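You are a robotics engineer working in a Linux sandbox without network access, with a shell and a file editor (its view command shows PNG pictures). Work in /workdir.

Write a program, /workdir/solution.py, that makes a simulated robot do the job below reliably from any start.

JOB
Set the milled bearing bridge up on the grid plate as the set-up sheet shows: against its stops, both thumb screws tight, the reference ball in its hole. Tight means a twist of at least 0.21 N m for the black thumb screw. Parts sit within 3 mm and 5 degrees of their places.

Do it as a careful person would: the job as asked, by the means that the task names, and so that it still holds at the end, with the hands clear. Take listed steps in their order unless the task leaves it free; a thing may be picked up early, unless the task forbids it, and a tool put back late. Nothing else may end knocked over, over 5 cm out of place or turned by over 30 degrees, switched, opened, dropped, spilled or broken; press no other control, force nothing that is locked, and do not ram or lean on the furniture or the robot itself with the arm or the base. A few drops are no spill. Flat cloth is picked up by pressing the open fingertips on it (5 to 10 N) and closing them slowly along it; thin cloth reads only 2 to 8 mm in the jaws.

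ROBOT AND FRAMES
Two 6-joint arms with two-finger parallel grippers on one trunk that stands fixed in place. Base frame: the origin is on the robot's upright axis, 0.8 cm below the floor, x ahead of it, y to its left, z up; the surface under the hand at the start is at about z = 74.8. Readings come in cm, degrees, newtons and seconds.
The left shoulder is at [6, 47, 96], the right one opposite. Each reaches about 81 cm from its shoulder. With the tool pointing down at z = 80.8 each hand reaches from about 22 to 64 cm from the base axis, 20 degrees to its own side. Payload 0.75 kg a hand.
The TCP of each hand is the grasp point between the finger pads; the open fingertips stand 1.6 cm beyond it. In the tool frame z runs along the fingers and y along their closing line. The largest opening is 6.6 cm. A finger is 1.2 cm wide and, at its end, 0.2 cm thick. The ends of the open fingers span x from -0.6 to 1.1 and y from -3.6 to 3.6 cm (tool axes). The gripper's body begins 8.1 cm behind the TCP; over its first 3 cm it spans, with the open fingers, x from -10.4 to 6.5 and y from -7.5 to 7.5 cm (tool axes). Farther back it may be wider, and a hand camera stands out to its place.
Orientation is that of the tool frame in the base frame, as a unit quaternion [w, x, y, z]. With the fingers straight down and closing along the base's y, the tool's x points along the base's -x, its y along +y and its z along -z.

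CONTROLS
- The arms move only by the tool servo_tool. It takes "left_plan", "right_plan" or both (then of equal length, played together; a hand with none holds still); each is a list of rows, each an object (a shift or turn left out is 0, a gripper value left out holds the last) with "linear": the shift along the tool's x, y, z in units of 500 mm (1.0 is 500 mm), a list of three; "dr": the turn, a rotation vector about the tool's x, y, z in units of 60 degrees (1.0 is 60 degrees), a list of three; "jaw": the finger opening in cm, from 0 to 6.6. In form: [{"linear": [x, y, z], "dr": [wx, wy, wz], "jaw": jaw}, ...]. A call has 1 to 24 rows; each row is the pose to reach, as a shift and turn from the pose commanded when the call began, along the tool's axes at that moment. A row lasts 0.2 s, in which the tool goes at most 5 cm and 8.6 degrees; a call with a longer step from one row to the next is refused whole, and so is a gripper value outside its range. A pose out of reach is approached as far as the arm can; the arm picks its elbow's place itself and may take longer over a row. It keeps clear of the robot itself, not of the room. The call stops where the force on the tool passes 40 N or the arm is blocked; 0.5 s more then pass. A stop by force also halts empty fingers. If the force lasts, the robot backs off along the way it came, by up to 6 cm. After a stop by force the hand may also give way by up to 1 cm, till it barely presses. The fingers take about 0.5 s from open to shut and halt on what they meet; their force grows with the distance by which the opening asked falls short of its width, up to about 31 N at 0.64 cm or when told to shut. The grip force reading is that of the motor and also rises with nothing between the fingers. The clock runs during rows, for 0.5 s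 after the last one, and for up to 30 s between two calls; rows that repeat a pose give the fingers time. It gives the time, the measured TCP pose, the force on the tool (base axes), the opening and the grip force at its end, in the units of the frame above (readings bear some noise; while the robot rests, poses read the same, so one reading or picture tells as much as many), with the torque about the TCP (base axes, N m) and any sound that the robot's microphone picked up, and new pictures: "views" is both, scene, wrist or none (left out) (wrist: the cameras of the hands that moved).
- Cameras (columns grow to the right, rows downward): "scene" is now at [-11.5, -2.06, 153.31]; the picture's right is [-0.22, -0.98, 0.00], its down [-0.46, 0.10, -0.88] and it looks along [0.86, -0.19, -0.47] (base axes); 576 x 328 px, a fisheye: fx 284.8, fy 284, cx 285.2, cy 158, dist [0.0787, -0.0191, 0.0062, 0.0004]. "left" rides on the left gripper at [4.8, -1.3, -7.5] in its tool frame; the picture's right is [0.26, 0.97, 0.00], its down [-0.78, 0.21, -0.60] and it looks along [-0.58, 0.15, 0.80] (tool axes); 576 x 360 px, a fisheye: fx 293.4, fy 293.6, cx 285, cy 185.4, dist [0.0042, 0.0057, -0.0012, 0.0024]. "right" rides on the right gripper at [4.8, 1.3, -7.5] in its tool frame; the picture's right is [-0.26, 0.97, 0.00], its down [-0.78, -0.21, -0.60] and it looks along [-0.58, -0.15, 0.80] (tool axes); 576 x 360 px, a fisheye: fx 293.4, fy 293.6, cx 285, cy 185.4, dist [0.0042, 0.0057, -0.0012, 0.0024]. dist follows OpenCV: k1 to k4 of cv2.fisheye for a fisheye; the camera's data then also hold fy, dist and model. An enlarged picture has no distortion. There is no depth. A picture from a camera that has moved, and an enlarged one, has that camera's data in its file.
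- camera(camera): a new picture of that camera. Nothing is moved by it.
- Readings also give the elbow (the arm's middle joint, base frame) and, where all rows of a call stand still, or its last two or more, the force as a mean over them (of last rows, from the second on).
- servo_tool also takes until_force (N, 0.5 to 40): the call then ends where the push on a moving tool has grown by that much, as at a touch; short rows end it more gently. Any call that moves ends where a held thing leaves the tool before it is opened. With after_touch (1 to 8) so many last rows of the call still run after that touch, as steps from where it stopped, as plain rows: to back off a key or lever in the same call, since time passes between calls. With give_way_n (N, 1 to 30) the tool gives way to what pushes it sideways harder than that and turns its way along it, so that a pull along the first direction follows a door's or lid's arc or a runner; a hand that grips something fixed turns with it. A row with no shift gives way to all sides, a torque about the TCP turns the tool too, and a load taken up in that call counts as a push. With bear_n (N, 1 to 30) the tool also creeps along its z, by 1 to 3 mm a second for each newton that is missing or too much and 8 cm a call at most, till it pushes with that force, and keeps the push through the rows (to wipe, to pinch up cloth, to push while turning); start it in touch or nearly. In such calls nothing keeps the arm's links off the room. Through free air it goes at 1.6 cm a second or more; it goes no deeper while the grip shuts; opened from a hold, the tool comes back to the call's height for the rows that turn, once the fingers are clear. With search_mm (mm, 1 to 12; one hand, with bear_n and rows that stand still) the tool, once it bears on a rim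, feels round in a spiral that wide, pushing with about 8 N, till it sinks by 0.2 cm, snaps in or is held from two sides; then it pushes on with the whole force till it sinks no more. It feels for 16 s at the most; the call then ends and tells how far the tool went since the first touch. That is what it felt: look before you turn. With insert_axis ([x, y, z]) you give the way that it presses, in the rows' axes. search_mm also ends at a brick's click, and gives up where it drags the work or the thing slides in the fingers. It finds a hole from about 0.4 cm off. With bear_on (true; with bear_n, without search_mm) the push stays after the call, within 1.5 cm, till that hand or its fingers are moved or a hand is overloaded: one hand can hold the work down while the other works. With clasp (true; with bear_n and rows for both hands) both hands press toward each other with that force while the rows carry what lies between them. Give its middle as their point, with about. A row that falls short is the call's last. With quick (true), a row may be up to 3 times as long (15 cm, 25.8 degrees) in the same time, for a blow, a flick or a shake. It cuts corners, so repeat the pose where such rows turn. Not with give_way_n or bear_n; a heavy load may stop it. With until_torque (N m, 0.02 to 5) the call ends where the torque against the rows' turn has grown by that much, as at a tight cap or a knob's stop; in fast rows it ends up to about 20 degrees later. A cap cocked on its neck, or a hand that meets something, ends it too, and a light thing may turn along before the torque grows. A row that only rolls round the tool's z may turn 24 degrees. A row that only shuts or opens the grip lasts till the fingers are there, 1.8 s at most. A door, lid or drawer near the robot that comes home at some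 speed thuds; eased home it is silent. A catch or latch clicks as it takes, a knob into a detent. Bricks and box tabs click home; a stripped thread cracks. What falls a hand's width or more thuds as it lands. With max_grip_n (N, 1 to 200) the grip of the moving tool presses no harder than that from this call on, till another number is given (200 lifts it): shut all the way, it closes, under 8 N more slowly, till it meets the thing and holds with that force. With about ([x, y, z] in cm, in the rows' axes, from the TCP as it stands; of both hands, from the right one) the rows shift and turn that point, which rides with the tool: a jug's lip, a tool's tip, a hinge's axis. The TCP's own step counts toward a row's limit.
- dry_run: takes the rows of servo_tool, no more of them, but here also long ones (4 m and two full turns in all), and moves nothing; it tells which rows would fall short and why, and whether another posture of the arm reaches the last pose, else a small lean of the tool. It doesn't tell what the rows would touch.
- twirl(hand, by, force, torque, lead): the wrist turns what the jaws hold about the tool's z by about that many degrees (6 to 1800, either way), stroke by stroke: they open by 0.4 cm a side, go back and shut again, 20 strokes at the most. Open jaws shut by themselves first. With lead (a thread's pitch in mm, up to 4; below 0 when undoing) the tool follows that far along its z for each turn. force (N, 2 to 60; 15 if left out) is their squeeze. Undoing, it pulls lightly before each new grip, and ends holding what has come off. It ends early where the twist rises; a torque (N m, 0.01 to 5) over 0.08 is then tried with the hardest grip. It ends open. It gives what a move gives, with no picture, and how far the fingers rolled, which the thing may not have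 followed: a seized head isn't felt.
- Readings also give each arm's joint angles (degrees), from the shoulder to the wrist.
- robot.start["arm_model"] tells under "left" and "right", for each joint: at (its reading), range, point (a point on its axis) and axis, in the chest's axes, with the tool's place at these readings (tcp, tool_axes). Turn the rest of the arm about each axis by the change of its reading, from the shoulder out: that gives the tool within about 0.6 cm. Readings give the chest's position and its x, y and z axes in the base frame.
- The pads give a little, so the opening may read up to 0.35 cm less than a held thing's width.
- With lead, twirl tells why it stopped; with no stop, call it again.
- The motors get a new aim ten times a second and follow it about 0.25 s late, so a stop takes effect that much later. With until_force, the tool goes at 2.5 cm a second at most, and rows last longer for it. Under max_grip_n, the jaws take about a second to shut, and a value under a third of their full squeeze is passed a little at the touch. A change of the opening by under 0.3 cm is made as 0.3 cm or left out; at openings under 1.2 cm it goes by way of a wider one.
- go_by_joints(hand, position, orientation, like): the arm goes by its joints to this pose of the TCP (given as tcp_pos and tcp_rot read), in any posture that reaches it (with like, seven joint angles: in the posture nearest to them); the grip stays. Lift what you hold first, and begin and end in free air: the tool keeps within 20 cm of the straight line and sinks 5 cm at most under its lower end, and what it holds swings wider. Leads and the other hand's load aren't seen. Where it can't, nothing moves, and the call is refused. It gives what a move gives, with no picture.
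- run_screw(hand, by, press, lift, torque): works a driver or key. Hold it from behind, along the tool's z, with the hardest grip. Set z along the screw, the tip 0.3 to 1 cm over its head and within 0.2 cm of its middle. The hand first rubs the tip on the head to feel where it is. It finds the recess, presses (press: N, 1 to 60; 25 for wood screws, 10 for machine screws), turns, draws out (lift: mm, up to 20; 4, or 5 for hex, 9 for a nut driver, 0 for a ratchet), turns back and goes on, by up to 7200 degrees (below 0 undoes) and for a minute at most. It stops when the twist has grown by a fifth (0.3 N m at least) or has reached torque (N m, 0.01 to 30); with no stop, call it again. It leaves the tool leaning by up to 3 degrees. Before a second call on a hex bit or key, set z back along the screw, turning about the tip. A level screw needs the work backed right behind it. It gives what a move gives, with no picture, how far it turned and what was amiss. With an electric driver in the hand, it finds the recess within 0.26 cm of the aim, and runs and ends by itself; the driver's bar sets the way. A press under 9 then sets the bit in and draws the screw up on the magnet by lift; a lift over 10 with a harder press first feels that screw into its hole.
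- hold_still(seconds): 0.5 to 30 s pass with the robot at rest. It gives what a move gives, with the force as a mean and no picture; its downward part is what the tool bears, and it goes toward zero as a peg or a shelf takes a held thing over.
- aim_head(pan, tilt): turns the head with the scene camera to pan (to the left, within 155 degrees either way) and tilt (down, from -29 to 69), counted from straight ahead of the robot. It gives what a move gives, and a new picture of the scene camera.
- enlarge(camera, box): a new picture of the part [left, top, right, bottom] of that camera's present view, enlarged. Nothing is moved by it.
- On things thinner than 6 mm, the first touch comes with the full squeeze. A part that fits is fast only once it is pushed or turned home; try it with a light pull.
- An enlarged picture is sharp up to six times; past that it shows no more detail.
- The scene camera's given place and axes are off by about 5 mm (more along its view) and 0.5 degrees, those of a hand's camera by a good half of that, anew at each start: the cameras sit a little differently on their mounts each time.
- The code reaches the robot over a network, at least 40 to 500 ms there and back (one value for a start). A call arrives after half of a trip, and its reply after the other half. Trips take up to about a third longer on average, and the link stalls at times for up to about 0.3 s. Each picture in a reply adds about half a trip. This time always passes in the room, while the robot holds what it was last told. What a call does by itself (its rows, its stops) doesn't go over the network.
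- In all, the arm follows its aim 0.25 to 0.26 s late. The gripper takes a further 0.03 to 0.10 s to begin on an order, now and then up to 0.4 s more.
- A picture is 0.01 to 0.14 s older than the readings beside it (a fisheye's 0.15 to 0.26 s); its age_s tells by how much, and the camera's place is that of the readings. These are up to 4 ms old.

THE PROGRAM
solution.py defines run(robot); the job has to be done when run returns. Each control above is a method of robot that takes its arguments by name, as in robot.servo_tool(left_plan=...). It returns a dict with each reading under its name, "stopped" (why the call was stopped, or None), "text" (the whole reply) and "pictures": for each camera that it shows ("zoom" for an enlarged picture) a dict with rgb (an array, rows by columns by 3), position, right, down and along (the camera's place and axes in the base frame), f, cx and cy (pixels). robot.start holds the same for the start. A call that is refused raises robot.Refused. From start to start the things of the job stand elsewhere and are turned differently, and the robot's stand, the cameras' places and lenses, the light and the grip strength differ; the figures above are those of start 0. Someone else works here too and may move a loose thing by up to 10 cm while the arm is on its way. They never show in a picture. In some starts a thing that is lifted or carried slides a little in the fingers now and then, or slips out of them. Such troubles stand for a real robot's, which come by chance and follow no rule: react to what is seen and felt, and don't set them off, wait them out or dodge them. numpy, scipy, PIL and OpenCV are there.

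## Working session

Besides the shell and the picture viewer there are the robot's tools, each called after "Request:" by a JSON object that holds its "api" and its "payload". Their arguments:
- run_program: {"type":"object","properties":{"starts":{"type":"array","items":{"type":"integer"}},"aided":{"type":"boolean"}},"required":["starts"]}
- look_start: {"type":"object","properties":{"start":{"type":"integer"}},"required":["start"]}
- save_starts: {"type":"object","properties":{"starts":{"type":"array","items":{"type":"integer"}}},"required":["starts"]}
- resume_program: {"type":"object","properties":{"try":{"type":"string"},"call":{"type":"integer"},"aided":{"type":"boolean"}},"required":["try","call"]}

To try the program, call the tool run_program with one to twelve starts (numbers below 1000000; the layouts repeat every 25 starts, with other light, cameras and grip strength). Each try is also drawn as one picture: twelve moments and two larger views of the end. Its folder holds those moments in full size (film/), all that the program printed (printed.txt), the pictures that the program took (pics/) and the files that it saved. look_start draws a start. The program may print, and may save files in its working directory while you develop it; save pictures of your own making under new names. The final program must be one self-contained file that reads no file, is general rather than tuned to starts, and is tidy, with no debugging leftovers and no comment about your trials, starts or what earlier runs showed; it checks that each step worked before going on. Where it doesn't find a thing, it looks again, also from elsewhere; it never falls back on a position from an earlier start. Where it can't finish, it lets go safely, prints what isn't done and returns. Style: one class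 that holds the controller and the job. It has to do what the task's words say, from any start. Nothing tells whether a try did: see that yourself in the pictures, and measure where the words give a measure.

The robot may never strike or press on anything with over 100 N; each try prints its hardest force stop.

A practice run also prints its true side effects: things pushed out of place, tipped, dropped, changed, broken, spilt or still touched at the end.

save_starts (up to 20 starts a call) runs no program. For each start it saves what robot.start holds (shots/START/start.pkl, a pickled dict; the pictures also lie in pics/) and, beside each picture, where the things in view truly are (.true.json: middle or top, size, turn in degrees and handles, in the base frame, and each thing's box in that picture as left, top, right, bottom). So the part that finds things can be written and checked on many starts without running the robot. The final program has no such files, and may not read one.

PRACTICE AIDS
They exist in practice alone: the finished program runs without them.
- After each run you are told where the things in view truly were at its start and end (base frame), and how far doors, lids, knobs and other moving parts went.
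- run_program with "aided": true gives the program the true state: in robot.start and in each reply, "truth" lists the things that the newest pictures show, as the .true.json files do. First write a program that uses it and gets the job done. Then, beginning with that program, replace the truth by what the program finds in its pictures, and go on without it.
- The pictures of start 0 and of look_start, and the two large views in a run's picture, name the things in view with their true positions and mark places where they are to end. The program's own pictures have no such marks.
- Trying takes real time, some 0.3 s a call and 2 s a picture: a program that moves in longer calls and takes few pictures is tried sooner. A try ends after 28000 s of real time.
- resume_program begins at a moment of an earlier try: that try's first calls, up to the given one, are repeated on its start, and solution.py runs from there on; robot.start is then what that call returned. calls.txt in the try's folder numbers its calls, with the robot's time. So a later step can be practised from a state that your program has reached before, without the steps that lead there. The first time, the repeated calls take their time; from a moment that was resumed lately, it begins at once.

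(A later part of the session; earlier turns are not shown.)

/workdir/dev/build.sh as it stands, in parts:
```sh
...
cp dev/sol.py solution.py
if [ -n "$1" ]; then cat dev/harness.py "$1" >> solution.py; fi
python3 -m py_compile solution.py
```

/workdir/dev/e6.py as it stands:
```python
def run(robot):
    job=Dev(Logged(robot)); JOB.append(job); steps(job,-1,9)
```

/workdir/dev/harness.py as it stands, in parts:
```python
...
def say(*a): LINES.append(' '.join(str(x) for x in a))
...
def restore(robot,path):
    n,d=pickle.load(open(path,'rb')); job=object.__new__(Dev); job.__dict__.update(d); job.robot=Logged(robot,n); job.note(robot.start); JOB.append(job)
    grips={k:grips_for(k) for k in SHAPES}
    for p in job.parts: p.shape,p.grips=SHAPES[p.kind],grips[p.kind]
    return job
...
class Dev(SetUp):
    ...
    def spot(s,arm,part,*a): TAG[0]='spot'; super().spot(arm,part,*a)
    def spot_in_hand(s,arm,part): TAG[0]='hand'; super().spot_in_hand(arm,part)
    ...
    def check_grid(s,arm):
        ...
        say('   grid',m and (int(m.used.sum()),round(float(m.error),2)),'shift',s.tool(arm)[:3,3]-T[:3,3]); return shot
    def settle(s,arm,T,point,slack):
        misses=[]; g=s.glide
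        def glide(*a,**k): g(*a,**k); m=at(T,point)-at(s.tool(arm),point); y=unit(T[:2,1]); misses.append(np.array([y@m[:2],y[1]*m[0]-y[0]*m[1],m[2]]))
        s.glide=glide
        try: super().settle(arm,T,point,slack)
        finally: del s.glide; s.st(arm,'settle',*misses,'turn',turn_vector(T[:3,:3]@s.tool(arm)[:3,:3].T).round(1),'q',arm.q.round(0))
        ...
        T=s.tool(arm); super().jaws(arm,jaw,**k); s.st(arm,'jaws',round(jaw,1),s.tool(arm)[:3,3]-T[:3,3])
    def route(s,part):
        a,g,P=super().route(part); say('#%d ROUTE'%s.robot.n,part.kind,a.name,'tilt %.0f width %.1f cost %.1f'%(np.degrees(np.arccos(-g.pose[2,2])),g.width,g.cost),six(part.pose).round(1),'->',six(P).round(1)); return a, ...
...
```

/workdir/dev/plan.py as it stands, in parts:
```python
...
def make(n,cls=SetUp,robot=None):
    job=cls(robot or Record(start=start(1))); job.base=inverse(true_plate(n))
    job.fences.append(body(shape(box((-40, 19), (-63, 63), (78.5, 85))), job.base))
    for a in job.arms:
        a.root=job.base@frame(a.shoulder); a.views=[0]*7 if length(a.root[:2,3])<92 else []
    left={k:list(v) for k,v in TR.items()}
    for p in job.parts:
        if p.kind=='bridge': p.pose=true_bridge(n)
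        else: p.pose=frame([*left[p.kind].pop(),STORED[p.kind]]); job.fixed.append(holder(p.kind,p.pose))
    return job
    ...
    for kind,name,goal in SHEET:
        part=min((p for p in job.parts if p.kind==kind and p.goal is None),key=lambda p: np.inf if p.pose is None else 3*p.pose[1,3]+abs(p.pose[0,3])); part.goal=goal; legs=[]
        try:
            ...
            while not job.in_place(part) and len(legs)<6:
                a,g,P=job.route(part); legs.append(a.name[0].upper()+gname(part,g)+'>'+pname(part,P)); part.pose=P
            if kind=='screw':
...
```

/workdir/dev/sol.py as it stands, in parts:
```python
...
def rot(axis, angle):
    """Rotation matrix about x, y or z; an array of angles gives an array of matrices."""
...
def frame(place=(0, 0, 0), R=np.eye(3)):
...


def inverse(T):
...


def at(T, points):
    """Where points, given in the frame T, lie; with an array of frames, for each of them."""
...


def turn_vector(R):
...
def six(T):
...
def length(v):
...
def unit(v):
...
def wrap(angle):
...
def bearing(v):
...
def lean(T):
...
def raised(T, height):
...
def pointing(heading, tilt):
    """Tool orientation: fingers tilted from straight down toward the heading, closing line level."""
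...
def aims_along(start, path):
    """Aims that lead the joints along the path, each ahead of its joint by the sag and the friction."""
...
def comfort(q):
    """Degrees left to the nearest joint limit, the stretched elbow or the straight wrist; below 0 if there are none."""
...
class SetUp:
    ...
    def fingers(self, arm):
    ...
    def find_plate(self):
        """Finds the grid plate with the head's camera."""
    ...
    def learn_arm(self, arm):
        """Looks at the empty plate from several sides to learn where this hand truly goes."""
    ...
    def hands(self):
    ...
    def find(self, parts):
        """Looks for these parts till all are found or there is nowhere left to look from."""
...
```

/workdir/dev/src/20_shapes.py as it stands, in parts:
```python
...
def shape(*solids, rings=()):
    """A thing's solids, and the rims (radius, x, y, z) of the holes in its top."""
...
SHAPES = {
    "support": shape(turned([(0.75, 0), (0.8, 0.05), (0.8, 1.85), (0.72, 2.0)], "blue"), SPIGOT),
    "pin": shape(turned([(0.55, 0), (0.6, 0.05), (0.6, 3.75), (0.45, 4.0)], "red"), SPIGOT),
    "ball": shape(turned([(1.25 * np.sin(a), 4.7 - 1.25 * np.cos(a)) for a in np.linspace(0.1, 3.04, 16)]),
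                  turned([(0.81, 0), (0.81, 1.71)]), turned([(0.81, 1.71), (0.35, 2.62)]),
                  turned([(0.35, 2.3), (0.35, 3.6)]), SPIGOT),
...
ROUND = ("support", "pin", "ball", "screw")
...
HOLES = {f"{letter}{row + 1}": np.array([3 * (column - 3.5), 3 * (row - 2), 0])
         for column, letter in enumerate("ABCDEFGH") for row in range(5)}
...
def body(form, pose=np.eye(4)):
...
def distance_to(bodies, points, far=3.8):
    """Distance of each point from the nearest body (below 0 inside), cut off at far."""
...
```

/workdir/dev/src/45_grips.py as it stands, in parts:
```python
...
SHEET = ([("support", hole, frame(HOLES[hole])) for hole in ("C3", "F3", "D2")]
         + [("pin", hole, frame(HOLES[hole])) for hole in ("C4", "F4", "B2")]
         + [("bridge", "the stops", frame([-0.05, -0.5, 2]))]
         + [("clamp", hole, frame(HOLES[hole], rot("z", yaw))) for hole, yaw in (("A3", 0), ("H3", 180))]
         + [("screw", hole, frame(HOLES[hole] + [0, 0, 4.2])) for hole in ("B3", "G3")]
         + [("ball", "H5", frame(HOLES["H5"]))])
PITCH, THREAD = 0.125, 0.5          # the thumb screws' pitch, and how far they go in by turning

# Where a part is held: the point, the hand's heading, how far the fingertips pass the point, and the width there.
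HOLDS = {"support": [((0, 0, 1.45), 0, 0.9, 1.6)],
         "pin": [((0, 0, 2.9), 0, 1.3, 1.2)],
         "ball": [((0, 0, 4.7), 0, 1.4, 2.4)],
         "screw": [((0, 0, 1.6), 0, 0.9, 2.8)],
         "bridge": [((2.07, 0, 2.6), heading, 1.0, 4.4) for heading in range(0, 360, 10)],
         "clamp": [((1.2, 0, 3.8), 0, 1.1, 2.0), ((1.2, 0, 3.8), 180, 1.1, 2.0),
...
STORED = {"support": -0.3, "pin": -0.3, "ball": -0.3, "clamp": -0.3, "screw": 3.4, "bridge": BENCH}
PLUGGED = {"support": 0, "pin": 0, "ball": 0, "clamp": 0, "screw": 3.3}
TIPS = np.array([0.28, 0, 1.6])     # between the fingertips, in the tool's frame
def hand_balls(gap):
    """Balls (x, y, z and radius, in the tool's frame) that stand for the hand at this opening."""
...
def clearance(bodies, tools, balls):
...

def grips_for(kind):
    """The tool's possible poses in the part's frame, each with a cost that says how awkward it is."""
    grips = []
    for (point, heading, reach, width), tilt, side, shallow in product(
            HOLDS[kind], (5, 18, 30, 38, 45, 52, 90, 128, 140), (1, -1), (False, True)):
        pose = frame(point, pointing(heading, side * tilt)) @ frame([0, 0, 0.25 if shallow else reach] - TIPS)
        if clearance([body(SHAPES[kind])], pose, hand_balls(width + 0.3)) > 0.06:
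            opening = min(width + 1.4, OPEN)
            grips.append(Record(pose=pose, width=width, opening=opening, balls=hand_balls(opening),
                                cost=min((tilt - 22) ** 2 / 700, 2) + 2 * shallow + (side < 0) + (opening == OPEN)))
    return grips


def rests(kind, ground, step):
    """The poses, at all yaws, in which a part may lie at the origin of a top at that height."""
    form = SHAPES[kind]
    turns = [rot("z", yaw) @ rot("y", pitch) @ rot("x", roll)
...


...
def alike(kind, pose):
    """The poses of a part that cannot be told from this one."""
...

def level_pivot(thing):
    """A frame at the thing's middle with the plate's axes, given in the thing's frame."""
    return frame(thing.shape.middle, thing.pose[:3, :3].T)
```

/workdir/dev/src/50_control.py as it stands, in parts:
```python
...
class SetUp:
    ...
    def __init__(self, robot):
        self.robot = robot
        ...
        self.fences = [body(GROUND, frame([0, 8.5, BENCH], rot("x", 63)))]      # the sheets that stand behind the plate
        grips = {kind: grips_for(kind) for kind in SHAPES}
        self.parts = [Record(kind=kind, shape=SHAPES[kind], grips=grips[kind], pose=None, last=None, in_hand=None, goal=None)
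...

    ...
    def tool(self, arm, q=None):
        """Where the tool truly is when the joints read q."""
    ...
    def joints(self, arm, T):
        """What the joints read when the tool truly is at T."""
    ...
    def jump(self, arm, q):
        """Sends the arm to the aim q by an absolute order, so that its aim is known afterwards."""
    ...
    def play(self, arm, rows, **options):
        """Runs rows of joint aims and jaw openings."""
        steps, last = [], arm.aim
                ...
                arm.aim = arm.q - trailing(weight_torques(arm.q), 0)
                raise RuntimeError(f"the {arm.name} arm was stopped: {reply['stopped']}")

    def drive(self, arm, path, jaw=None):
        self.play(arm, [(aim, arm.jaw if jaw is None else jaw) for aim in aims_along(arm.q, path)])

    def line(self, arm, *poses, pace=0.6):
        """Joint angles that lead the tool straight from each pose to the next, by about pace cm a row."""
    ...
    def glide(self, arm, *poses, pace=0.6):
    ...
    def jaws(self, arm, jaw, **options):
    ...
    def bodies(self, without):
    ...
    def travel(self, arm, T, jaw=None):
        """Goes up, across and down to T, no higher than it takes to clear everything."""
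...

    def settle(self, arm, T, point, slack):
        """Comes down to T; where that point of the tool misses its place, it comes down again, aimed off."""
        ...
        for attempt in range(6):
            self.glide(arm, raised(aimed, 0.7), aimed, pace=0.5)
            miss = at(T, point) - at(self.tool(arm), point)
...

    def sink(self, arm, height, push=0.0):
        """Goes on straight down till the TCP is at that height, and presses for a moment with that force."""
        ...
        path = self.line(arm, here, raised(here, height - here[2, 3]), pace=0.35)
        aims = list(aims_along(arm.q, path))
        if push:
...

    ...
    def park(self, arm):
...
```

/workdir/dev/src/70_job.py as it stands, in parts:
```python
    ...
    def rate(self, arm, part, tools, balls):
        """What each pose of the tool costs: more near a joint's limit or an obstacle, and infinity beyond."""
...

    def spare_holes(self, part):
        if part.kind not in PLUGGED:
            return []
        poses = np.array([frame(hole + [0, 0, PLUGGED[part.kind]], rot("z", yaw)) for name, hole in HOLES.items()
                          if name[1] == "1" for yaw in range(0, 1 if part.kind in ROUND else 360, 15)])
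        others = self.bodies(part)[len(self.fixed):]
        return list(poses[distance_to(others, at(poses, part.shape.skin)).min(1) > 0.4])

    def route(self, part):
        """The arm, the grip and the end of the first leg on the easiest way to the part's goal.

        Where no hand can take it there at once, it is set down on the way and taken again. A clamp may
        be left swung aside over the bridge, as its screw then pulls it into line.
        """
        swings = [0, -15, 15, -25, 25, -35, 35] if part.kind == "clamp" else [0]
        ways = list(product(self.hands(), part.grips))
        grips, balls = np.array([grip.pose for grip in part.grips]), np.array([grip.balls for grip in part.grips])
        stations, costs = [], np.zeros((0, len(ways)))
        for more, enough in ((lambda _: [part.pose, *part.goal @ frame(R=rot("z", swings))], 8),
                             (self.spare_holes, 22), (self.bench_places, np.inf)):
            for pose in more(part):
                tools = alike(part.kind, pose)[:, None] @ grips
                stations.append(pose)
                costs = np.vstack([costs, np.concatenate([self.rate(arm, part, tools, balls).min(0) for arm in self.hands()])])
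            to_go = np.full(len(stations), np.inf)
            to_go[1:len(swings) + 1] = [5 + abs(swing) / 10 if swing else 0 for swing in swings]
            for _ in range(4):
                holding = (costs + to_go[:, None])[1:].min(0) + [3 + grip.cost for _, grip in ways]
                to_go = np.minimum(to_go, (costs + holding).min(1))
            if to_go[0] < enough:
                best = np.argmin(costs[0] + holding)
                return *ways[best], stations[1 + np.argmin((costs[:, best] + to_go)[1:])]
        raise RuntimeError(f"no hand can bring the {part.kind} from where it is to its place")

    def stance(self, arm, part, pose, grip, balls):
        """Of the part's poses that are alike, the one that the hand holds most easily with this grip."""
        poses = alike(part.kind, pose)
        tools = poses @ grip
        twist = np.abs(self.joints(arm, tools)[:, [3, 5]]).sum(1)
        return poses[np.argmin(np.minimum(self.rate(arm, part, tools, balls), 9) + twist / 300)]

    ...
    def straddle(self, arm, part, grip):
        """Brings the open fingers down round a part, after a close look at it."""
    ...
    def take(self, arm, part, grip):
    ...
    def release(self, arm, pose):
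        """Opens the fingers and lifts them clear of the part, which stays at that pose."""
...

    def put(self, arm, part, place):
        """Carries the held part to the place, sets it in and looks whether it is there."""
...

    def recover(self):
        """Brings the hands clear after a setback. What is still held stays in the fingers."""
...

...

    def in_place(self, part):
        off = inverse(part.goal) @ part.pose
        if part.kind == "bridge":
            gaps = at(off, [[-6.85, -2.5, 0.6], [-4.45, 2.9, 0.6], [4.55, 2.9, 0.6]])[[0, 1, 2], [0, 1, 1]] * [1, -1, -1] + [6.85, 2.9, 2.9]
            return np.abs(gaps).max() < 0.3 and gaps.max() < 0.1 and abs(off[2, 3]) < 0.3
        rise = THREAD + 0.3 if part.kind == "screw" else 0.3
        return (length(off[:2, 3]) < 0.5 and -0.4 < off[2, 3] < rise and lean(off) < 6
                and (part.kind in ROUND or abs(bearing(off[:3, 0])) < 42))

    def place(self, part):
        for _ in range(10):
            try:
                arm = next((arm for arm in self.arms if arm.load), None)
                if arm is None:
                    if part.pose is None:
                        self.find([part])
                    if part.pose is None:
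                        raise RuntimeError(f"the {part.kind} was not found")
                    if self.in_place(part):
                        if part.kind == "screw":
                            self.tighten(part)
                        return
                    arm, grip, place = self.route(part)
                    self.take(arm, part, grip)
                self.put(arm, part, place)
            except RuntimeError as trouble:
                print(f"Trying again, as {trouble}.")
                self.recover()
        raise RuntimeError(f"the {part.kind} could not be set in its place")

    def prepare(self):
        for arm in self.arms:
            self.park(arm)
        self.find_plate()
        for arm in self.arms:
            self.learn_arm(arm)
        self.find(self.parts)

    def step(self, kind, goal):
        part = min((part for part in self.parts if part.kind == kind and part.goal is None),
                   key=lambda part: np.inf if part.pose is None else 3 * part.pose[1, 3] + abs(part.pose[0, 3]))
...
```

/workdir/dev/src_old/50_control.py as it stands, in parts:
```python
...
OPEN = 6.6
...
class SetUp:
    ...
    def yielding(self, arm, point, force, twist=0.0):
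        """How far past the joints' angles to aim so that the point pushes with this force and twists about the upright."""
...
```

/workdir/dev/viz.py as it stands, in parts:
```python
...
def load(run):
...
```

```bash
cd /workdir && cp -r dev/src dev/src_v1 && python3 - <<'E'
p='dev/src/70_job.py'; s=open(p).read()
def cut(s,a,b,new):
    i=s.index(a); j=s.index(b,i) if b else len(s); return s[:i]+new+s[j:]
s=cut(s,"    def spare_holes","    def stance",'''    def spare_holes(self, part):
        """Where a part can be plugged in for a while: in the plate's first row, or in an emptied hole of its rack."""
        if part.kind not in PLUGGED:
            return []
        poses = np.array([frame(hole + [0, 0, PLUGGED[part.kind]], rot("z", yaw)) for name, hole in HOLES.items()
                          if name[1] == "1" for yaw in range(0, 1 if part.kind in ROUND else 360, 15)]
                         + [other.home for other in self.parts if other.home is not None
                            and other.kind in RACKED and part.kind in RACKED])
        others = self.bodies(part)[len(self.fixed):]
        return list(poses[distance_to(others, at(poses, part.shape.skin)).min(1) > 0.4])

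    def route(self, part):
        """The first leg of the easiest way to the part's goal, with the whole way's cost (infinite if there is none).

        Where no hand can take it there at once, it is set down on the way and taken again. A clamp may
        be left swung aside over the bridge, as its screw then pulls it into line.
        """
        def rated(pose, arms, grips):
            tools = alike(part.kind, pose)[:, None] @ np.array([grip.pose for grip in grips])
            balls = np.array([grip.balls for grip in grips])
            return np.concatenate([self.rate(arm, part, tools, balls).min(0) for arm in arms])

        swings = [0, -15, 15, -25, 25, -35, 35] if part.kind == "clamp" else [0]
        carriers = [arm for arm in self.arms if arm.load is part]
        ways = self.hands(), part.grips
        first = (carriers, [grip_at(inverse(part.in_hand), carriers[0].gap, 0)]) if carriers else ways
        effort = np.array([3 + grip.cost for _, grip in product(*ways)])
        start = 0 if carriers else rated(part.pose, *ways) + effort
        stations, costs, legs = [], [], []
        for more, enough in ((lambda _: part.goal @ frame(R=rot("z", swings)), 8),
                             (self.spare_holes, 22), (self.bench_places, np.inf)):
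            for pose in more(part):
                stations.append(pose)
                costs.append(rated(pose, *ways))
                legs.append(rated(pose, *first) if carriers else costs[-1])
            to_go = np.full(len(stations), np.inf)
            to_go[:len(swings)] = [5 + abs(swing) / 10 if swing else 0 for swing in swings]
            for _ in range(3):
                to_go = np.minimum(to_go, (costs + effort + (costs + to_go[:, None]).min(0)).min(1))
            total = start + np.array(legs) + to_go[:, None]
            if total.min() < enough:
                break
        station, way = np.unravel_index(total.argmin(), total.shape)
        arm, grip = list(product(*first))[way]
        return Record(cost=total.min(), arm=arm, grip=grip, place=stations[station])

''')
s=cut(s,"    def put(","    def recover",'''    def carry(self, arm, part, place, offset):
        """Carries the held part to that offset from the place and measures how it sits in the fingers.

        Gives the tool's pose for the part at the place.
        """
        place = self.stance(arm, part, place, inverse(part.in_hand), hand_balls(arm.gap + 1.3))
        T = frame(offset) @ place @ inverse(part.in_hand)
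        behind = 4.5 * unit(T[:3, 2] * [1, 1, 0]) if part.kind == "screw" else np.zeros(3)
        self.travel(arm, frame(-behind) @ T)
        if arm.gap < 0.6:
            raise RuntimeError(f"the {part.kind} has left the fingers")
        self.check_grid(arm)
        self.spot_in_hand(arm, part)
        T = place @ inverse(part.in_hand)
        if comfort(self.joints(arm, T)) < -5.5 or clearance(self.bodies(part), T, hand_balls(arm.gap)) < -0.2:
            raise RuntimeError(f"the {part.kind} has slid too far in the fingers")
        return T

    def enter(self, arm, T, height, push):
        """Lowers the held part to the tool's pose T, from just above that height, where it meets the rim."""
        part = arm.load
        tip = at(part.in_hand, [0, 0, part.shape.corners[:, 2].min()])
        self.settle(arm, raised(T, height + 0.35), tip, 0.1)
        self.sink(arm, T[2, 3] - 0.1, push)
        if self.tool(arm)[2, 3] > T[2, 3] + 0.55:
            raise RuntimeError(f"the {part.kind} did not go down into its place")

    def put(self, arm, part, place):
        """Brings the held part to the place, sets it in and looks whether it is there."""
        final = np.allclose(place, part.goal)
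        if final and part.kind == "bridge":
            T = self.carry(arm, part, place, [0.4, -0.4, 3.4])
            self.enter(arm, frame([0.4, -0.4, 0.6]) @ T, 1.4, 0)
            self.lay_against_stops(arm, part)
        elif final and part.kind == "screw":
            place = raised(place, THREAD)
            self.lead_through(arm, self.carry(arm, part, place, [0, 0, 6.2]), self.clamp_of(part))
        else:
            depth = {"bridge": 0.3, "screw": 1.4}.get(part.kind, 1.1)
            self.enter(arm, self.carry(arm, part, place, [0, 0, depth + 1.4]), depth, 3)
        self.release(arm, place)
        self.spot(arm, part, 0.12)

    def lay_against_stops(self, arm, part):
        """Lays the held bridge on its supports so that it just leans on the pins, which a firm push would tilt."""
        T = frame([-0.04, 0.06, 0]) @ part.goal @ inverse(part.in_hand)
        for attempt in range(8):
            self.settle(arm, raised(T, 0.3), part.in_hand[:3, 3], 0.08, 0.5)
            self.sink(arm, T[2, 3], 2)
            if np.abs(stop_gaps(part.goal, self.tool(arm) @ part.in_hand) + 0.05).max() < 0.07 + 0.01 * attempt:
                return

    def clamp_of(self, screw):
        return min((part for part in self.parts if part.kind == "clamp"),
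                   key=lambda part: length(part.goal[:3, 3] - screw.goal[:3, 3]))

    def lead_through(self, arm, T, clamp):
        """Leads the held screw through its clamp, and on to the tool's pose T at the start of the thread."""
        self.spot(arm, clamp, 0.12)
        aside = at(clamp.pose, [3, 0, 4.2]) - at(clamp.goal, [3, 0, 4.2])
        self.enter(arm, frame(aside + [0, 0, 3.0]) @ T, 1.2, 0)
        self.glide(arm, raised(T, 2.2), raised(T, 1.5), pace=0.3)
        clamp.pose = clamp.goal
        self.sink(arm, T[2, 3] - 0.1, 2)
        if self.tool(arm)[2, 3] > T[2, 3] + 0.55:
            raise RuntimeError("the screw did not go down to its thread")

    def tighten(self, part):
        """Runs a thumb screw down, stroke by stroke, till the twist ends the strokes."""
        arm, grip, headings = self.stroke(part)
        part.pose = frame(part.pose[:3, 3], rot("z", headings[0]))
        self.straddle(arm, part, grip)
        height, advance, stops = part.pose[2, 3], PITCH * np.ptp(headings) / 360, 0

        def arc(heading, jaw, push=0):
            swing = wrap(heading - bearing((self.tool(arm) @ inverse(grip.pose))[:3, 0]))
            turns = rot("z", np.linspace(heading - swing, heading, int(abs(swing) / 7.2) + 2)[1:])
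            path = self.joints(arm, frame([*part.goal[:2, 3], height], turns) @ grip.pose)
            return [(aim, jaw) for aim in aims_along(arm.q, path)[1:] + yielding(path, [0, 0, -push])]

        for count in range(int(1.4 * THREAD / advance)):
            self.play(arm, [(arm.aim, 0)])
            if self.play(arm, arc(headings[-1], 0, 2 * (count < 3)), until_torque=TWIST + 0.1 * stops):
                stops += 1
                self.jaws(arm, grip.opening)
                self.jump(arm, arm.aim)
            if stops == 6:
                break
            height = max(height - advance, part.goal[2, 3])
            self.play(arm, [(arm.aim, grip.opening)] + arc(headings[0], grip.opening))
        arm.load = part
        self.release(arm, frame([*part.goal[:2, 3], height]))
        self.spot(arm, part, 0.12)

''')
s=cut(s,"    def in_place",None,'''    def in_place(self, part):
        off = inverse(part.goal) @ part.pose
        if part.kind == "bridge":
            return np.abs(stop_gaps(part.goal, part.pose) + 0.05).max() < 0.17 and abs(off[2, 3]) < 0.25 and lean(off) < 2.5
        rise = THREAD + 0.3 if part.kind == "screw" else 0.3
        return (length(off[:2, 3]) < 0.4 and -0.4 < off[2, 3] < rise and lean(off) < 5
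                and (part.kind in ROUND or abs(bearing(off[:3, 0])) < 42))

    def place(self, part):
        for _ in range(12):
            leg = None
            try:
                held = any(arm.load for arm in self.arms)
                if not held:
                    if part.pose is None:
                        self.find([part])
                    if part.pose is None:
                        raise RuntimeError(f"the {part.kind} was not found")
                    if self.in_place(part):
                        if part.kind == "screw":
                            self.tighten(part)
                        return
                leg = self.route(part)
                if leg.cost == np.inf:
                    break
                if not held:
                    self.take(leg.arm, part, leg.grip)
                self.put(leg.arm, part, leg.place)
            except RuntimeError as trouble:
                if leg:
                    leg.grip.cost += 0.7
                self.recover()
        raise RuntimeError(f"the {part.kind} could not be set in its place")

    def prepare(self):
        for arm in self.arms:
            self.park(arm)
        self.find_plate()
        for arm in self.arms:
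            self.learn_arm(arm)
        self.find(self.parts)
        for part in self.parts:
            part.home = part.pose

    def step(self, kind, goal):
        def cost(part):
            part.goal = goal
            total = np.inf if part.pose is None else self.route(part).cost
            part.goal = None
            return total

        spare = [part for part in self.parts if part.kind == kind and part.goal is None]
        part = min(spare, key=cost) if len(spare) > 1 else spare[0]
        part.goal = goal
        self.place(part)
''')
open(p,'w').write(s)

p='dev/src/45_grips.py'; s=open(p).read()
s=cut(s,"def grips_for","def rests",'''def grip_at(pose, width, cost):
    """A grip: the tool's pose in the part's frame, the part's width there, and how awkward it is."""
    opening = min(width + 1.4, OPEN)
    return Record(pose=pose, width=width, opening=opening, balls=hand_balls(opening), cost=cost + (opening == OPEN))


def grips_for(kind):
    grips = []
    for (point, heading, reach, width), tilt, side, shallow in product(
            HOLDS[kind], (5, 18, 30, 38, 45, 52, 90, 128, 140), (1, -1), (False, True)):
        pose = frame(point, pointing(heading, side * tilt)) @ frame([0, 0, 0.25 if shallow else reach] - TIPS)
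        if clearance([body(SHAPES[kind])], pose, hand_balls(width + 0.3)) > 0.06:
            grips.append(grip_at(pose, width, min((tilt - 22) ** 2 / 700, 2) + 2 * shallow + (side < 0)))
    return grips


''')
s=s.replace("def level_pivot",'''def stop_gaps(goal, pose):
    """How far the bridge at this pose stays off each of the pins that it touches at its goal."""
    points = np.array([[-6.85, -2.5, 0.6], [-4.45, 2.9, 0.6], [4.55, 2.9, 0.6]])
    return ((at(inverse(goal) @ pose, points) - points) * [[1, 0, 0], [0, -1, 0], [0, -1, 0]]).sum(1)


def level_pivot''')
s=s.replace("\n# Where a part is held",'''TWIST = 0.2                         # N m at which a stroke on a thumb screw ends
BRIDGE_WEIGHT = 1.6                 # N
RACKED = ("support", "pin", "ball")

# Where a part is held''')
open(p,'w').write(s)

p='dev/src/50_control.py'; s=open(p).read()
s=cut(s,"        grips = {kind","\n    # ---",'''        self.parts = [Record(kind=kind, shape=SHAPES[kind], grips=grips_for(kind),
                             pose=None, home=None, last=None, in_hand=None, goal=None) for kind, _, _ in SHEET]
''')
s=s.replace('''"""Runs rows of joint aims and jaw openings."""''','''"""Runs rows of joint aims and jaw openings. Tells whether the twist ended them."""''')
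s=s.replace('''                raise RuntimeError(f"the {arm.name} arm was stopped: {reply['stopped']}")
''','''                if "until_torque" not in options:
                    raise RuntimeError(f"the {arm.name} arm was stopped: {reply['stopped']}")
                return True
        return False

    def aims(self, arm, path):
        weight = BRIDGE_WEIGHT if arm.load and arm.load.kind == "bridge" else 0
        return list(aims_along(arm.q, path) + yielding(np.vstack([arm.q, path]), [0, 0, weight]))
''')
s=s.replace("for aim in aims_along(arm.q, path)])","for aim in self.aims(arm, path)])").replace("aims = list(aims_along(arm.q, path))","aims = self.aims(arm, path)")
s=s.replace("def settle(self, arm, T, point, slack):","def settle(self, arm, T, point, slack, height=0.7):").replace("raised(aimed, 0.7)","raised(aimed, height)")
open(p,'w').write(s)

p='dev/harness.py'; s=open(p).read()
s=s.replace("def settle(s,arm,T,point,slack):","def settle(s,arm,T,point,*a):").replace("super().settle(arm,T,point,slack)","super().settle(arm,T,point,*a)").replace("def glide(*a,**k): g(*a,**k)","def glide(*b,**k): g(*b,**k)")
s=cut(s,"    def route(s,part)","    def recover",'''    def take(s,a,part,g):
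        say('#%d TAKE'%s.robot.n,part.kind,a.name,'tilt %.0f width %.1f cost %.1f'%(np.degrees(np.arccos(-g.pose[2,2])),g.width,g.cost),six(part.pose).round(1)); super().take(a,part,g)
    def put(s,a,part,P): say('#%d PUT'%s.robot.n,part.kind,six(P).round(1)); super().put(a,part,P)
    def lay_against_stops(s,a,part): super().lay_against_stops(a,part); say('   gaps held',stop_gaps(part.goal,s.tool(a)@part.in_hand))
    def in_place(s,part):
        r=super().in_place(part)
        if part.kind=='bridge' and part.pose[2,3]>0: say('   gaps seen',stop_gaps(part.goal,part.pose),r)
        return r
    def stroke(s,part): a,g,h=super().stroke(part); say('#%d TURN'%s.robot.n,a.name,h[[0,-1]],'tilt %.0f'%np.degrees(np.arccos(-g.pose[2,2]))); return a,g,h
    def play(s,arm,rows,**k):
        T=s.tool(arm); r=super().play(arm,rows,**k)
        if 'until_torque' in k:
            tr=[t for t in s.robot.last.get('truth',[]) if 'screw' in t['name']]; tr=sorted(tr,key=lambda t:length(t['centre']-arm.told[:3,3]))[:1]
            say('    #%d stroke'%s.robot.n,round(k['until_torque'],2),r,'turned %.0f'%turn_vector(s.tool(arm)[:3,:3]@T[:3,:3].T)[2],arm.wrench[3:],s.robot.last[arm.name+'_finger_force'],[(t['yaw'],t['centre'][2]) for t in tr])
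        return r
''')
s=s.replace("""    grips={k:grips_for(k) for k in SHAPES}
    for p in job.parts: p.shape,p.grips=SHAPES[p.kind],grips[p.kind]""","""    for p in job.parts: p.shape,p.grips=SHAPES[p.kind],grips_for(p.kind)""")
open(p,'w').write(s)
p='dev/plan.py'; s=open(p).read()
s=s.replace("        else: p.pose=frame([*left[p.kind].pop(),STORED[p.kind]]);","        else: p.home=p.pose=frame([*left[p.kind].pop(),STORED[p.kind]]);")
s=cut(s,"        part=min(","        try:","        job.place=lambda p:None; job.step(kind,goal); part=[p for p in job.parts if p.goal is goal][0]; legs=[]\n")
s=s.replace("a,g,P=job.route(part); ","L=job.route(part); a,g,P=L.arm,L.grip,L.place\n                if L.cost==np.inf: raise RuntimeError\n                ")
open(p,'w').write(s)
E
sed -i 's/steps(job,-1,9)/steps(job,-1)/' dev/e6.py; bash dev/build.sh dev/e6.py; python3 dev/plan.py 1 15 7 2>&1 | cut -c1-420
```

```text
1 15s su L38>C3 | su L30>C1 R30>F3 | su L38>D2 | pi L38>C4 | pi L30>C1 R38>F4 | pi L30>B2 | br R30>(0,0) | cl R30>B1/-15 L30>A3/0 | cl Re30>H1/60 R30>H3/180 | sc R38>B3 turnL30:70 | sc R30>G3 turnR30:70 | ba L30>C1 R38>H5
15 16s su R45>C3 | su L38>(-25,-3) R45>F3 | su L45>(-25,-3) R45>D2 | pi L38>(-25,-3) R45>C4 | pi L38>(-25,-3) R45>F4 | pi L45>(-25,-3) R45>B2 | br R18>(0,0) | cl R30>A3/0 | cl R18>H3/180 | sc R18>B3 turnR18:70 | sc R18>G3 turnR18:70 | ba R38>H5
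7 16s su L38>A1 R38>C3 | su L38>A1 R38>F3 | su L38>A1 R38>D2 | pi L38>A1 R45>C4 | pi L38>A1 R38>F4 | pi L45>B2 | br R30>(0,0) | cl R18>E1/-90 R45>A3/-35 | cl Re30>G1/60 R38s>H3/180 | sc R38>B3 turnR45:56 | sc R30>G3 turnR30:70 | ba L38>A1 R38>H5
```

Request:
{"api": "run_program", "payload": {"starts": [0,2,3,4,6,8,9,15], "aided": true}}

```text
start 0: the program ran to its end; ended at 19 s after 20 calls; force stops 0; side effects: none; picture: runs/024_start0/film.png
truly, at the start (base frame, cm): blue support middle [44.9, 36.4, 77.1], turned -76.0 degrees; red stop pin middle [46.0, 32.4, 78.0], turned -76.0 degrees; blue support middle [47.0, 28.3, 77.1], turned -76.0 degrees; red stop pin middle [49.6, 37.6, 78.0], turned -76.0 degrees; blue support middle [50.6, 33.6, 77.1], turned -76.0 degrees; red stop pin middle [51.7, 29.5, 78.0], turned -76.0 degrees; reference ball middle [52.7, 25.4, 79.0], turned -76.0 degrees; milled bearing bridge middle [49.8, -27.6, 76.4], turned -102.0 degrees; yellow clamp middle [62.9, -18.3, 78.2], turned -76.0 degrees; yellow clamp middle [68.1, -16.9, 78.2], turned -76.0 degrees; black thumb screw middle [65.7, -29.2, 79.0], turned -76.0 degrees; black thumb screw middle [70.9, -27.9, 79.0], turned -76.0 degrees; set-up sheet middle [72.6, 37.0, 88.1], turned -63.0 degrees
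truly, at the end (base frame, cm): blue support middle [44.9, 36.4, 77.1], turned -76.0 degrees; red stop pin middle [46.0, 32.4, 78.0], turned -76.0 degrees; blue support middle [47.0, 28.3, 77.1], turned -76.0 degrees; red stop pin middle [49.6, 37.6, 78.0], turned -76.0 degrees; blue support middle [50.6, 33.6, 77.1], turned -76.0 degrees; red stop pin middle [51.7, 29.5, 78.0], turned -76.0 degrees; reference ball middle [52.7, 25.4, 79.0], turned -76.0 degrees; milled bearing bridge middle [49.8, -27.6, 76.4], turned -102.0 degrees; yellow clamp middle [62.9, -18.3, 78.2], turned -76.0 degrees; yellow clamp middle [68.1, -16.9, 78.2], turned -76.0 degrees; black thumb screw middle [65.7, -29.2, 79.0], turned -76.0 degrees; black thumb screw middle [70.9, -27.9, 79.0], turned -76.0 degrees
Traceback (most recent call last):
  File "solution.py", line 1405, in steps
    if first<0: job.prepare(); say('plate',six(inverse(job.base)),[len(a.views) for a in job.arms]); checkpoint(job,'p')
                ~~~~~~~~~~~^^
  File "solution.py", line 1304, in prepare
    self.find_plate()
    ~~~~~~~~~~~~~~~^^
  File "solution.py", line 897, in find_plate
    raise RuntimeError("the grid plate was not found")
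RuntimeError: the grid plate was not found

start 2: the program ran to its end; ended at 1475 s after 580 calls; force stops 0; side effects: none; picture: runs/024_start2/film.png
truly, at the start (base frame, cm): blue support middle [49.4, 29.2, 76.6], turned -82.0 degrees; red stop pin middle [50.0, 25.1, 77.6], turned -82.0 degrees; blue support middle [50.5, 20.9, 76.6], turned -82.0 degrees; red stop pin middle [54.2, 29.9, 77.6], turned -82.0 degrees; blue support middle [54.7, 25.7, 76.6], turned -82.0 degrees; reference ball middle [55.8, 17.4, 78.6], turned -82.0 degrees; milled bearing bridge middle [45.4, -33.7, 76.0], turned -49.0 degrees; yellow clamp middle [60.7, -27.2, 77.7], turned -82.0 degrees; yellow clamp middle [66.0, -26.5, 77.7], turned -82.0 degrees; black thumb screw middle [62.2, -38.5, 78.5], turned -82.0 degrees; black thumb screw middle [67.5, -37.8, 78.5], turned -82.0 degrees; set-up sheet middle [79.9, 23.7, 87.6], turned -68.0 degrees
truly, at the end (base frame, cm): red stop pin middle [60.9, -7.9, 77.8], turned -77.0 degrees; red stop pin middle [53.3, 3.3, 77.8], turned -69.0 degrees; red stop pin middle [59.7, 1.0, 77.8], turned -131.0 degrees; reference ball middle [64.6, -13.5, 78.8], turned -151.0 degrees; milled bearing bridge middle [56.8, -3.8, 79.9], turned -83.0 degrees; yellow clamp middle [56.3, 4.4, 77.9], turned -80.0 degrees; yellow clamp middle [58.3, -12.0, 77.9], turned 100.0 degrees; black thumb screw middle [58.3, -11.3, 79.3], turned -119.0 degrees; black thumb screw middle [56.3, 3.6, 79.3], turned -118.0 degrees; leaflet middle [84.1, -23.4, 87.6], turned -81.0 degrees; set-up sheet middle [79.9, 23.7, 87.6], turned -68.0 degrees

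start 3: the program ran to its end; ended at 1334 s after 585 calls; force stops 0; side effects: none; picture: runs/024_start3/film.png
truly, at the start (base frame, cm): blue support middle [46.1, 35.6, 76.1], turned -77.0 degrees; red stop pin middle [47.1, 31.5, 77.1], turned -77.0 degrees; blue support middle [48.1, 27.4, 76.1], turned -77.0 degrees; red stop pin middle [50.8, 36.7, 77.1], turned -77.0 degrees; blue support middle [51.8, 32.6, 76.1], turned -77.0 degrees; red stop pin middle [52.7, 28.5, 77.1], turned -77.0 degrees; reference ball middle [53.7, 24.5, 78.1], turned -77.0 degrees; milled bearing bridge middle [41.0, -17.5, 75.4], turned -94.0 degrees; yellow clamp middle [63.0, -19.4, 77.2], turned -77.0 degrees; yellow clamp middle [68.2, -18.2, 77.2], turned -77.0 degrees; black thumb screw middle [65.6, -30.5, 78.0], turned -77.0 degrees; black thumb screw middle [70.8, -29.2, 78.0], turned -77.0 degrees; set-up sheet middle [74.4, 32.4, 87.1], turned -62.0 degrees
truly, at the end (base frame, cm): blue support middle [54.0, 4.3, 76.3], turned -177.0 degrees; red stop pin middle [59.2, 8.6, 77.3], turned -144.0 degrees; red stop pin middle [52.6, 10.1, 77.3], turned -133.0 degrees; red stop pin middle [61.3, -0.1, 77.3], turned -9.0 degrees; reference ball middle [65.5, -5.3, 78.3], turned 174.0 degrees; milled bearing bridge middle [56.8, 3.5, 79.4], turned -76.0 degrees; yellow clamp middle [55.3, 11.5, 77.4], turned -78.0 degrees; yellow clamp middle [59.1, -4.5, 77.4], turned 105.0 degrees; black thumb screw middle [55.5, 10.8, 78.8], turned -88.0 degrees; black thumb screw middle [59.0, -3.8, 78.8], turned -116.0 degrees; leaflet middle [89.0, -15.2, 87.1], turned -89.0 degrees; set-up sheet middle [74.4, 32.4, 87.1], turned -62.0 degrees

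start 4: the program ran to its end; ended at 1341 s after 582 calls; force stops 0; side effects: none; picture: runs/024_start4/film.png
truly, at the start (base frame, cm): blue support middle [51.4, 31.0, 76.1], turned -83.0 degrees; red stop pin middle [52.0, 26.8, 77.0], turned -83.0 degrees; blue support middle [52.5, 22.7, 76.1], turned -83.0 degrees; red stop pin middle [56.2, 31.6, 77.0], turned -83.0 degrees; blue support middle [56.7, 27.5, 76.1], turned -83.0 degrees; red stop pin middle [57.3, 23.3, 77.0], turned -83.0 degrees; reference ball middle [57.8, 19.1, 78.0], turned -83.0 degrees; milled bearing bridge middle [41.0, -24.8, 75.4], turned -68.0 degrees; yellow clamp middle [62.6, -25.5, 77.1], turned -83.0 degrees; yellow clamp middle [67.9, -24.8, 77.1], turned -83.0 degrees; black thumb screw middle [64.0, -36.7, 77.9], turned -83.0 degrees; black thumb screw middle [69.4, -36.0, 77.9], turned -83.0 degrees
truly, at the end (base frame, cm): blue support middle [56.0, -1.0, 76.3], turned -14.0 degrees; red stop pin middle [61.7, 2.8, 77.3], turned 164.0 degrees; red stop pin middle [55.2, 5.0, 77.3], turned -153.0 degrees; red stop pin middle [62.9, -6.1, 77.3], turned -83.0 degrees; reference ball middle [66.5, -11.7, 78.2], turned -161.0 degrees; milled bearing bridge middle [58.8, -2.0, 79.4], turned -83.0 degrees; yellow clamp middle [58.2, 6.1, 77.3], turned -81.0 degrees; yellow clamp middle [60.3, -10.2, 77.3], turned 98.0 degrees; black thumb screw middle [60.2, -9.5, 78.7], turned -60.0 degrees; black thumb screw middle [58.2, 5.4, 78.7], turned -44.0 degrees; leaflet middle [88.6, -26.2, 87.1], turned -76.0 degrees; set-up sheet middle [81.5, 24.1, 87.1], turned -72.0 degrees

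start 6: the program ran to its end; ended at 412 s after 158 calls; force stops 2, the hardest at 40 N; side effects: grid support2 is still touched; picture: runs/024_start6/film.png
truly, at the start (base frame, cm): blue support middle [54.8, 19.7, 76.3], turned -78.0 degrees; red stop pin middle [55.7, 15.6, 77.3], turned -78.0 degrees; blue support middle [56.5, 11.4, 76.3], turned -78.0 degrees; red stop pin middle [59.5, 20.6, 77.3], turned -78.0 degrees; blue support middle [60.4, 16.5, 76.3], turned -78.0 degrees; red stop pin middle [61.2, 12.4, 77.3], turned -78.0 degrees; reference ball middle [62.1, 8.3, 78.3], turned -78.0 degrees; milled bearing bridge middle [47.0, -33.3, 75.7], turned -96.0 degrees; yellow clamp middle [70.1, -35.9, 77.4], turned -78.0 degrees; yellow clamp middle [75.3, -34.8, 77.4], turned -78.0 degrees; black thumb screw middle [72.3, -47.0, 78.2], turned -78.0 degrees; black thumb screw middle [77.6, -45.9, 78.2], turned -78.0 degrees
truly, at the end (base frame, cm): blue support middle [64.1, -8.3, 76.5], turned -173.0 degrees; red stop pin middle [55.7, 15.6, 77.3], turned -78.0 degrees; blue support middle [65.9, -17.1, 76.5], turned -146.0 degrees; blue support middle [57.0, -3.8, 77.0], turned -142.0 degrees; reference ball middle [62.1, 8.3, 78.3], turned -78.0 degrees; milled bearing bridge middle [47.0, -33.3, 75.7], turned -96.0 degrees; yellow clamp middle [70.1, -35.9, 77.4], turned -78.0 degrees; yellow clamp middle [75.3, -34.8, 77.4], turned -78.0 degrees; black thumb screw middle [72.3, -47.0, 78.2], turned -78.0 degrees; black thumb screw middle [77.6, -45.9, 78.2], turned -78.0 degrees; set-up sheet middle [89.9, 17.2, 87.3], turned -73.0 degrees
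^^^^^^^^^^^^^^^^^^^^^^^^^^^^^^^^
  File "solution.py", line 797, in glide
    self.drive(arm, self.line(arm, self.tool(arm), *poses, pace=pace))
    ~~~~~~~~~~^^^^^^^^^^^^^^^^^^^^^^^^^^^^^^^^^^^^^^^^^^^^^^^^^^^^^^^^
  File "solution.py", line 789, in drive
    self.play(arm, [(aim, arm.jaw if jaw is None else jaw) for aim in self.aims(arm, path)])
    ~~~~~~~~~^^^^^^^^^^^^^^^^^^^^^^^^^^^^^^^^^^^^^^^^^^^^^^^^^^^^^^^^^^^^^^^^^^^^^^^^^^^^^^^
  File "solution.py", line 1397, in play
    T=s.tool(arm); r=super().play(arm,rows,**k)
                     ~~~~~~~~~~~~^^^^^^^^^^^^^^
  File "solution.py", line 780, in play
    raise RuntimeError(f"the {arm.name} arm was stopped: {reply['stopped']}")
RuntimeError: the right arm was stopped: stopped in row 7 (right hand): the force on the tool passed its limit at 40 N (the readings are from after the stop); the commanded pose is now the measured one

start 8: the program ran to its end; ended at 1292 s after 568 calls; force stops 0; side effects: none; picture: runs/024_start8/film.png
truly, at the start (base frame, cm): blue support middle [49.6, 30.9, 76.1], turned -82.0 degrees; red stop pin middle [50.2, 26.8, 77.1], turned -82.0 degrees; blue support middle [50.7, 22.6, 76.1], turned -82.0 degrees; red stop pin middle [54.4, 31.6, 77.1], turned -82.0 degrees; blue support middle [54.9, 27.4, 76.1], turned -82.0 degrees; red stop pin middle [55.5, 23.2, 77.1], turned -82.0 degrees; reference ball middle [56.1, 19.1, 78.1], turned -82.0 degrees; milled bearing bridge middle [50.0, -25.6, 75.5], turned -88.0 degrees; yellow clamp middle [60.9, -25.5, 77.2], turned -82.0 degrees; yellow clamp middle [66.3, -24.8, 77.2], turned -82.0 degrees; black thumb screw middle [62.5, -36.8, 78.0], turned -82.0 degrees; black thumb screw middle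 [67.8, -36.0, 78.0], turned -82.0 degrees
truly, at the end (base frame, cm): blue support middle [54.3, -1.1, 76.3], turned 147.0 degrees; red stop pin middle [61.1, -6.2, 77.3], turned -167.0 degrees; red stop pin middle [59.9, 2.7, 77.3], turned 165.0 degrees; red stop pin middle [53.5, 4.9, 77.3], turned -68.0 degrees; reference ball middle [64.8, -11.7, 78.3], turned -144.0 degrees; milled bearing bridge middle [57.1, -2.2, 79.4], turned -83.0 degrees; yellow clamp middle [56.4, 6.0, 77.4], turned -82.0 degrees; yellow clamp middle [58.5, -10.3, 77.4], turned 100.0 degrees; black thumb screw middle [58.5, -9.6, 78.8], turned -116.0 degrees; black thumb screw middle [56.5, 5.3, 78.8], turned -121.0 degrees; leaflet middle [81.7, -26.3, 87.1], turned -80.0 degrees; set-up sheet middle [77.4, 27.6, 87.1], turned -66.0 degrees

start 9: the program ran to its end; ended at 1615 s after 617 calls; force stops 0; side effects: none; picture: runs/024_start9/film.png
truly, at the start (base frame, cm): blue support middle [56.3, 29.2, 76.4], turned -89.0 degrees; red stop pin middle [56.4, 25.0, 77.3], turned -89.0 degrees; blue support middle [56.4, 20.8, 76.4], turned -89.0 degrees; red stop pin middle [61.1, 29.3, 77.3], turned -89.0 degrees; blue support middle [61.2, 25.1, 76.4], turned -89.0 degrees; red stop pin middle [61.2, 20.9, 77.3], turned -89.0 degrees; reference ball middle [61.3, 16.7, 78.4], turned -89.0 degrees; milled bearing bridge middle [47.3, -34.5, 75.7], turned -92.0 degrees; yellow clamp middle [60.9, -28.2, 77.5], turned -89.0 degrees; yellow clamp middle [66.3, -28.1, 77.5], turned -89.0 degrees; black thumb screw middle [61.1, -39.5, 78.3], turned -89.0 degrees; black thumb screw middle [66.5, -39.4, 78.3], turned -89.0 degrees
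truly, at the end (base frame, cm): red stop pin middle [63.4, -9.0, 77.6], turned -149.0 degrees; red stop pin middle [57.1, 3.0, 77.6], turned -137.0 degrees; blue support middle [57.2, -3.1, 76.6], turned -134.0 degrees; red stop pin middle [63.2, 0.0, 77.6], turned -63.0 degrees; reference ball middle [66.4, -15.0, 78.6], turned -100.0 degrees; milled bearing bridge middle [59.8, -4.4, 79.7], turned -89.0 degrees; yellow clamp middle [60.2, 3.7, 77.7], turned -87.0 degrees; yellow clamp middle [60.3, -12.8, 77.7], turned 93.0 degrees; black thumb screw middle [60.4, -12.0, 79.1], turned -72.0 degrees; black thumb screw middle [60.1, 3.0, 79.1], turned -77.0 degrees; leaflet middle [85.5, -31.3, 87.4], turned -87.0 degrees; set-up sheet middle [85.4, 20.3, 87.4], turned -104.0 degrees

start 15: the program ran to its end; ended at 595 s after 285 calls; force stops 0; side effects: none; picture: runs/024_start15/film.png
truly, at the start (base frame, cm): red stop pin middle [57.9, 6.3, 76.3], turned -103.0 degrees; blue support middle [56.9, 2.2, 75.4], turned -103.0 degrees; red stop pin middle [61.6, 1.1, 76.3], turned -103.0 degrees; reference ball middle [60.7, -3.0, 77.3], turned -103.0 degrees; milled bearing bridge middle [33.7, -34.0, 74.7], turned -129.0 degrees; yellow clamp middle [49.7, -46.5, 76.5], turned -103.0 degrees; yellow clamp middle [55.0, -47.7, 76.5], turned -103.0 degrees; black thumb screw middle [47.2, -57.5, 77.3], turned -103.0 degrees; black thumb screw middle [52.5, -58.7, 77.3], turned -103.0 degrees
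truly, at the end (base frame, cm): blue support middle [53.6, -27.7, 75.6], turned 166.0 degrees; red stop pin middle [57.9, 6.3, 76.3], turned -103.0 degrees; blue support middle [55.7, -18.9, 75.6], turned -83.0 degrees; red stop pin middle [63.5, 9.3, 76.3], turned -103.0 degrees; blue support middle [62.5, 5.2, 75.4], turned -103.0 degrees; red stop pin middle [61.6, 1.1, 76.3], turned -103.0 degrees; reference ball middle [60.7, -3.0, 77.3], turned -103.0 degrees; milled bearing bridge middle [33.7, -34.0, 74.7], turned -129.0 degrees; yellow clamp middle [49.7, -46.5, 76.5], turned -103.0 degrees; yellow clamp middle [55.0, -47.7, 76.5], turned -103.0 degrees; black thumb screw middle [47.2, -57.5, 77.3], turned -103.0 degrees; black thumb screw middle [52.5, -58.7, 77.3], turned -103.0 degrees; leaflet middle [71.2, -52.5, 86.4], turned -97.0 degrees; set-up sheet middle [85.2, -5.3, 86.4], turned -101.0 degrees
Traceback (most recent call last):
  File "solution.py", line 1407, in steps
    job.step(SHEET[k][0],SHEET[k][2]); checkpoint(job,k)
    ~~~~~~~~^^^^^^^^^^^^^^^^^^^^^^^^^
  File "solution.py", line 1321, in step
    self.place(part)
    ~~~~~~~~~~^^^^^^
  File "solution.py", line 1299, in place
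    raise RuntimeError(f"the {part.kind} could not be set in its place")
RuntimeError: the support could not be set in its place
```

```bash
cd /workdir; for d in runs/024_*; do echo $d $(grep -c TROUBLE $d/trace.txt) $(grep CHECKPOINT $d/trace.txt | tail -1); grep -E "TROUBLE|gaps" $d/trace.txt | cut -c1-140; done
```

```text
runs/024_start0 0
runs/024_start15 8 CHECKPOINT 0 call 82 t 188.3
#124 TROUBLE RuntimeError: the support is not where it was expected
#142 TROUBLE RuntimeError: the support is not where it was expected
#162 TROUBLE RuntimeError: the fingers did not get down round the support
#167 TROUBLE RuntimeError: the support is not where it was expected
#188 TROUBLE RuntimeError: the support is not where it was expected
#209 TROUBLE RuntimeError: the support is not where it was expected
#230 TROUBLE RuntimeError: the support is not where it was expected
#256 TROUBLE RuntimeError: the support has slid too far in the fingers
runs/024_start2 2 CHECKPOINT 11 call 580 t 1474.9
   gaps held [-0.04 -0.02 -0.  ]
   gaps seen [-0.03 -0.08  0.11] True
#421 TROUBLE RuntimeError: the screw did not go down into its place
#550 TROUBLE RuntimeError: the ball did not go down into its place
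runs/024_start3 5 CHECKPOINT 11 call 585 t 1334.2
#75 TROUBLE RuntimeError: the support did not go down into its place
#82 TROUBLE RuntimeError: the support did not go down into its place
#92 TROUBLE RuntimeError: the support did not go down into its place
#100 TROUBLE RuntimeError: the support did not go down into its place
   gaps held [-0.04 -0.03 -0.08]
   gaps seen [-0.    0.11  0.  ] True
#554 TROUBLE RuntimeError: the ball did not go down into its place
runs/024_start4 3 CHECKPOINT 11 call 582 t 1341.2
#56 TROUBLE RuntimeError: the support did not go down into its place
   gaps held [-0.07 -0.03 -0.04]
   gaps seen [-0.02 -0.    0.02] True
#241 TROUBLE RuntimeError: the fingers did not get down round the clamp
#549 TROUBLE RuntimeError: the ball did not go down into its place
runs/024_start6 2 CHECKPOINT 1 call 120 t 314.0
#137 TROUBLE RuntimeError: the support did not go down into its place
#157 TROUBLE RuntimeError: the right arm was stopped: stopped in row 10 (right hand): the force on the tool passed its limit at 40 N (the re
runs/024_start8 1 CHECKPOINT 11 call 568 t 1291.7
   gaps held [ 0.01 -0.01  0.01]
   gaps seen [ 0.02 -0.05  0.04] True
#537 TROUBLE RuntimeError: the ball did not go down into its place
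runs/024_start9 2 CHECKPOINT 11 call 617 t 1614.2
#110 TROUBLE RuntimeError: the support did not go down into its place
   gaps held [-0.05 -0.09 -0.07]
   gaps seen [ 0.05 -0.08 -0.04] True
#308 TROUBLE RuntimeError: the screw did not go down into its place
```

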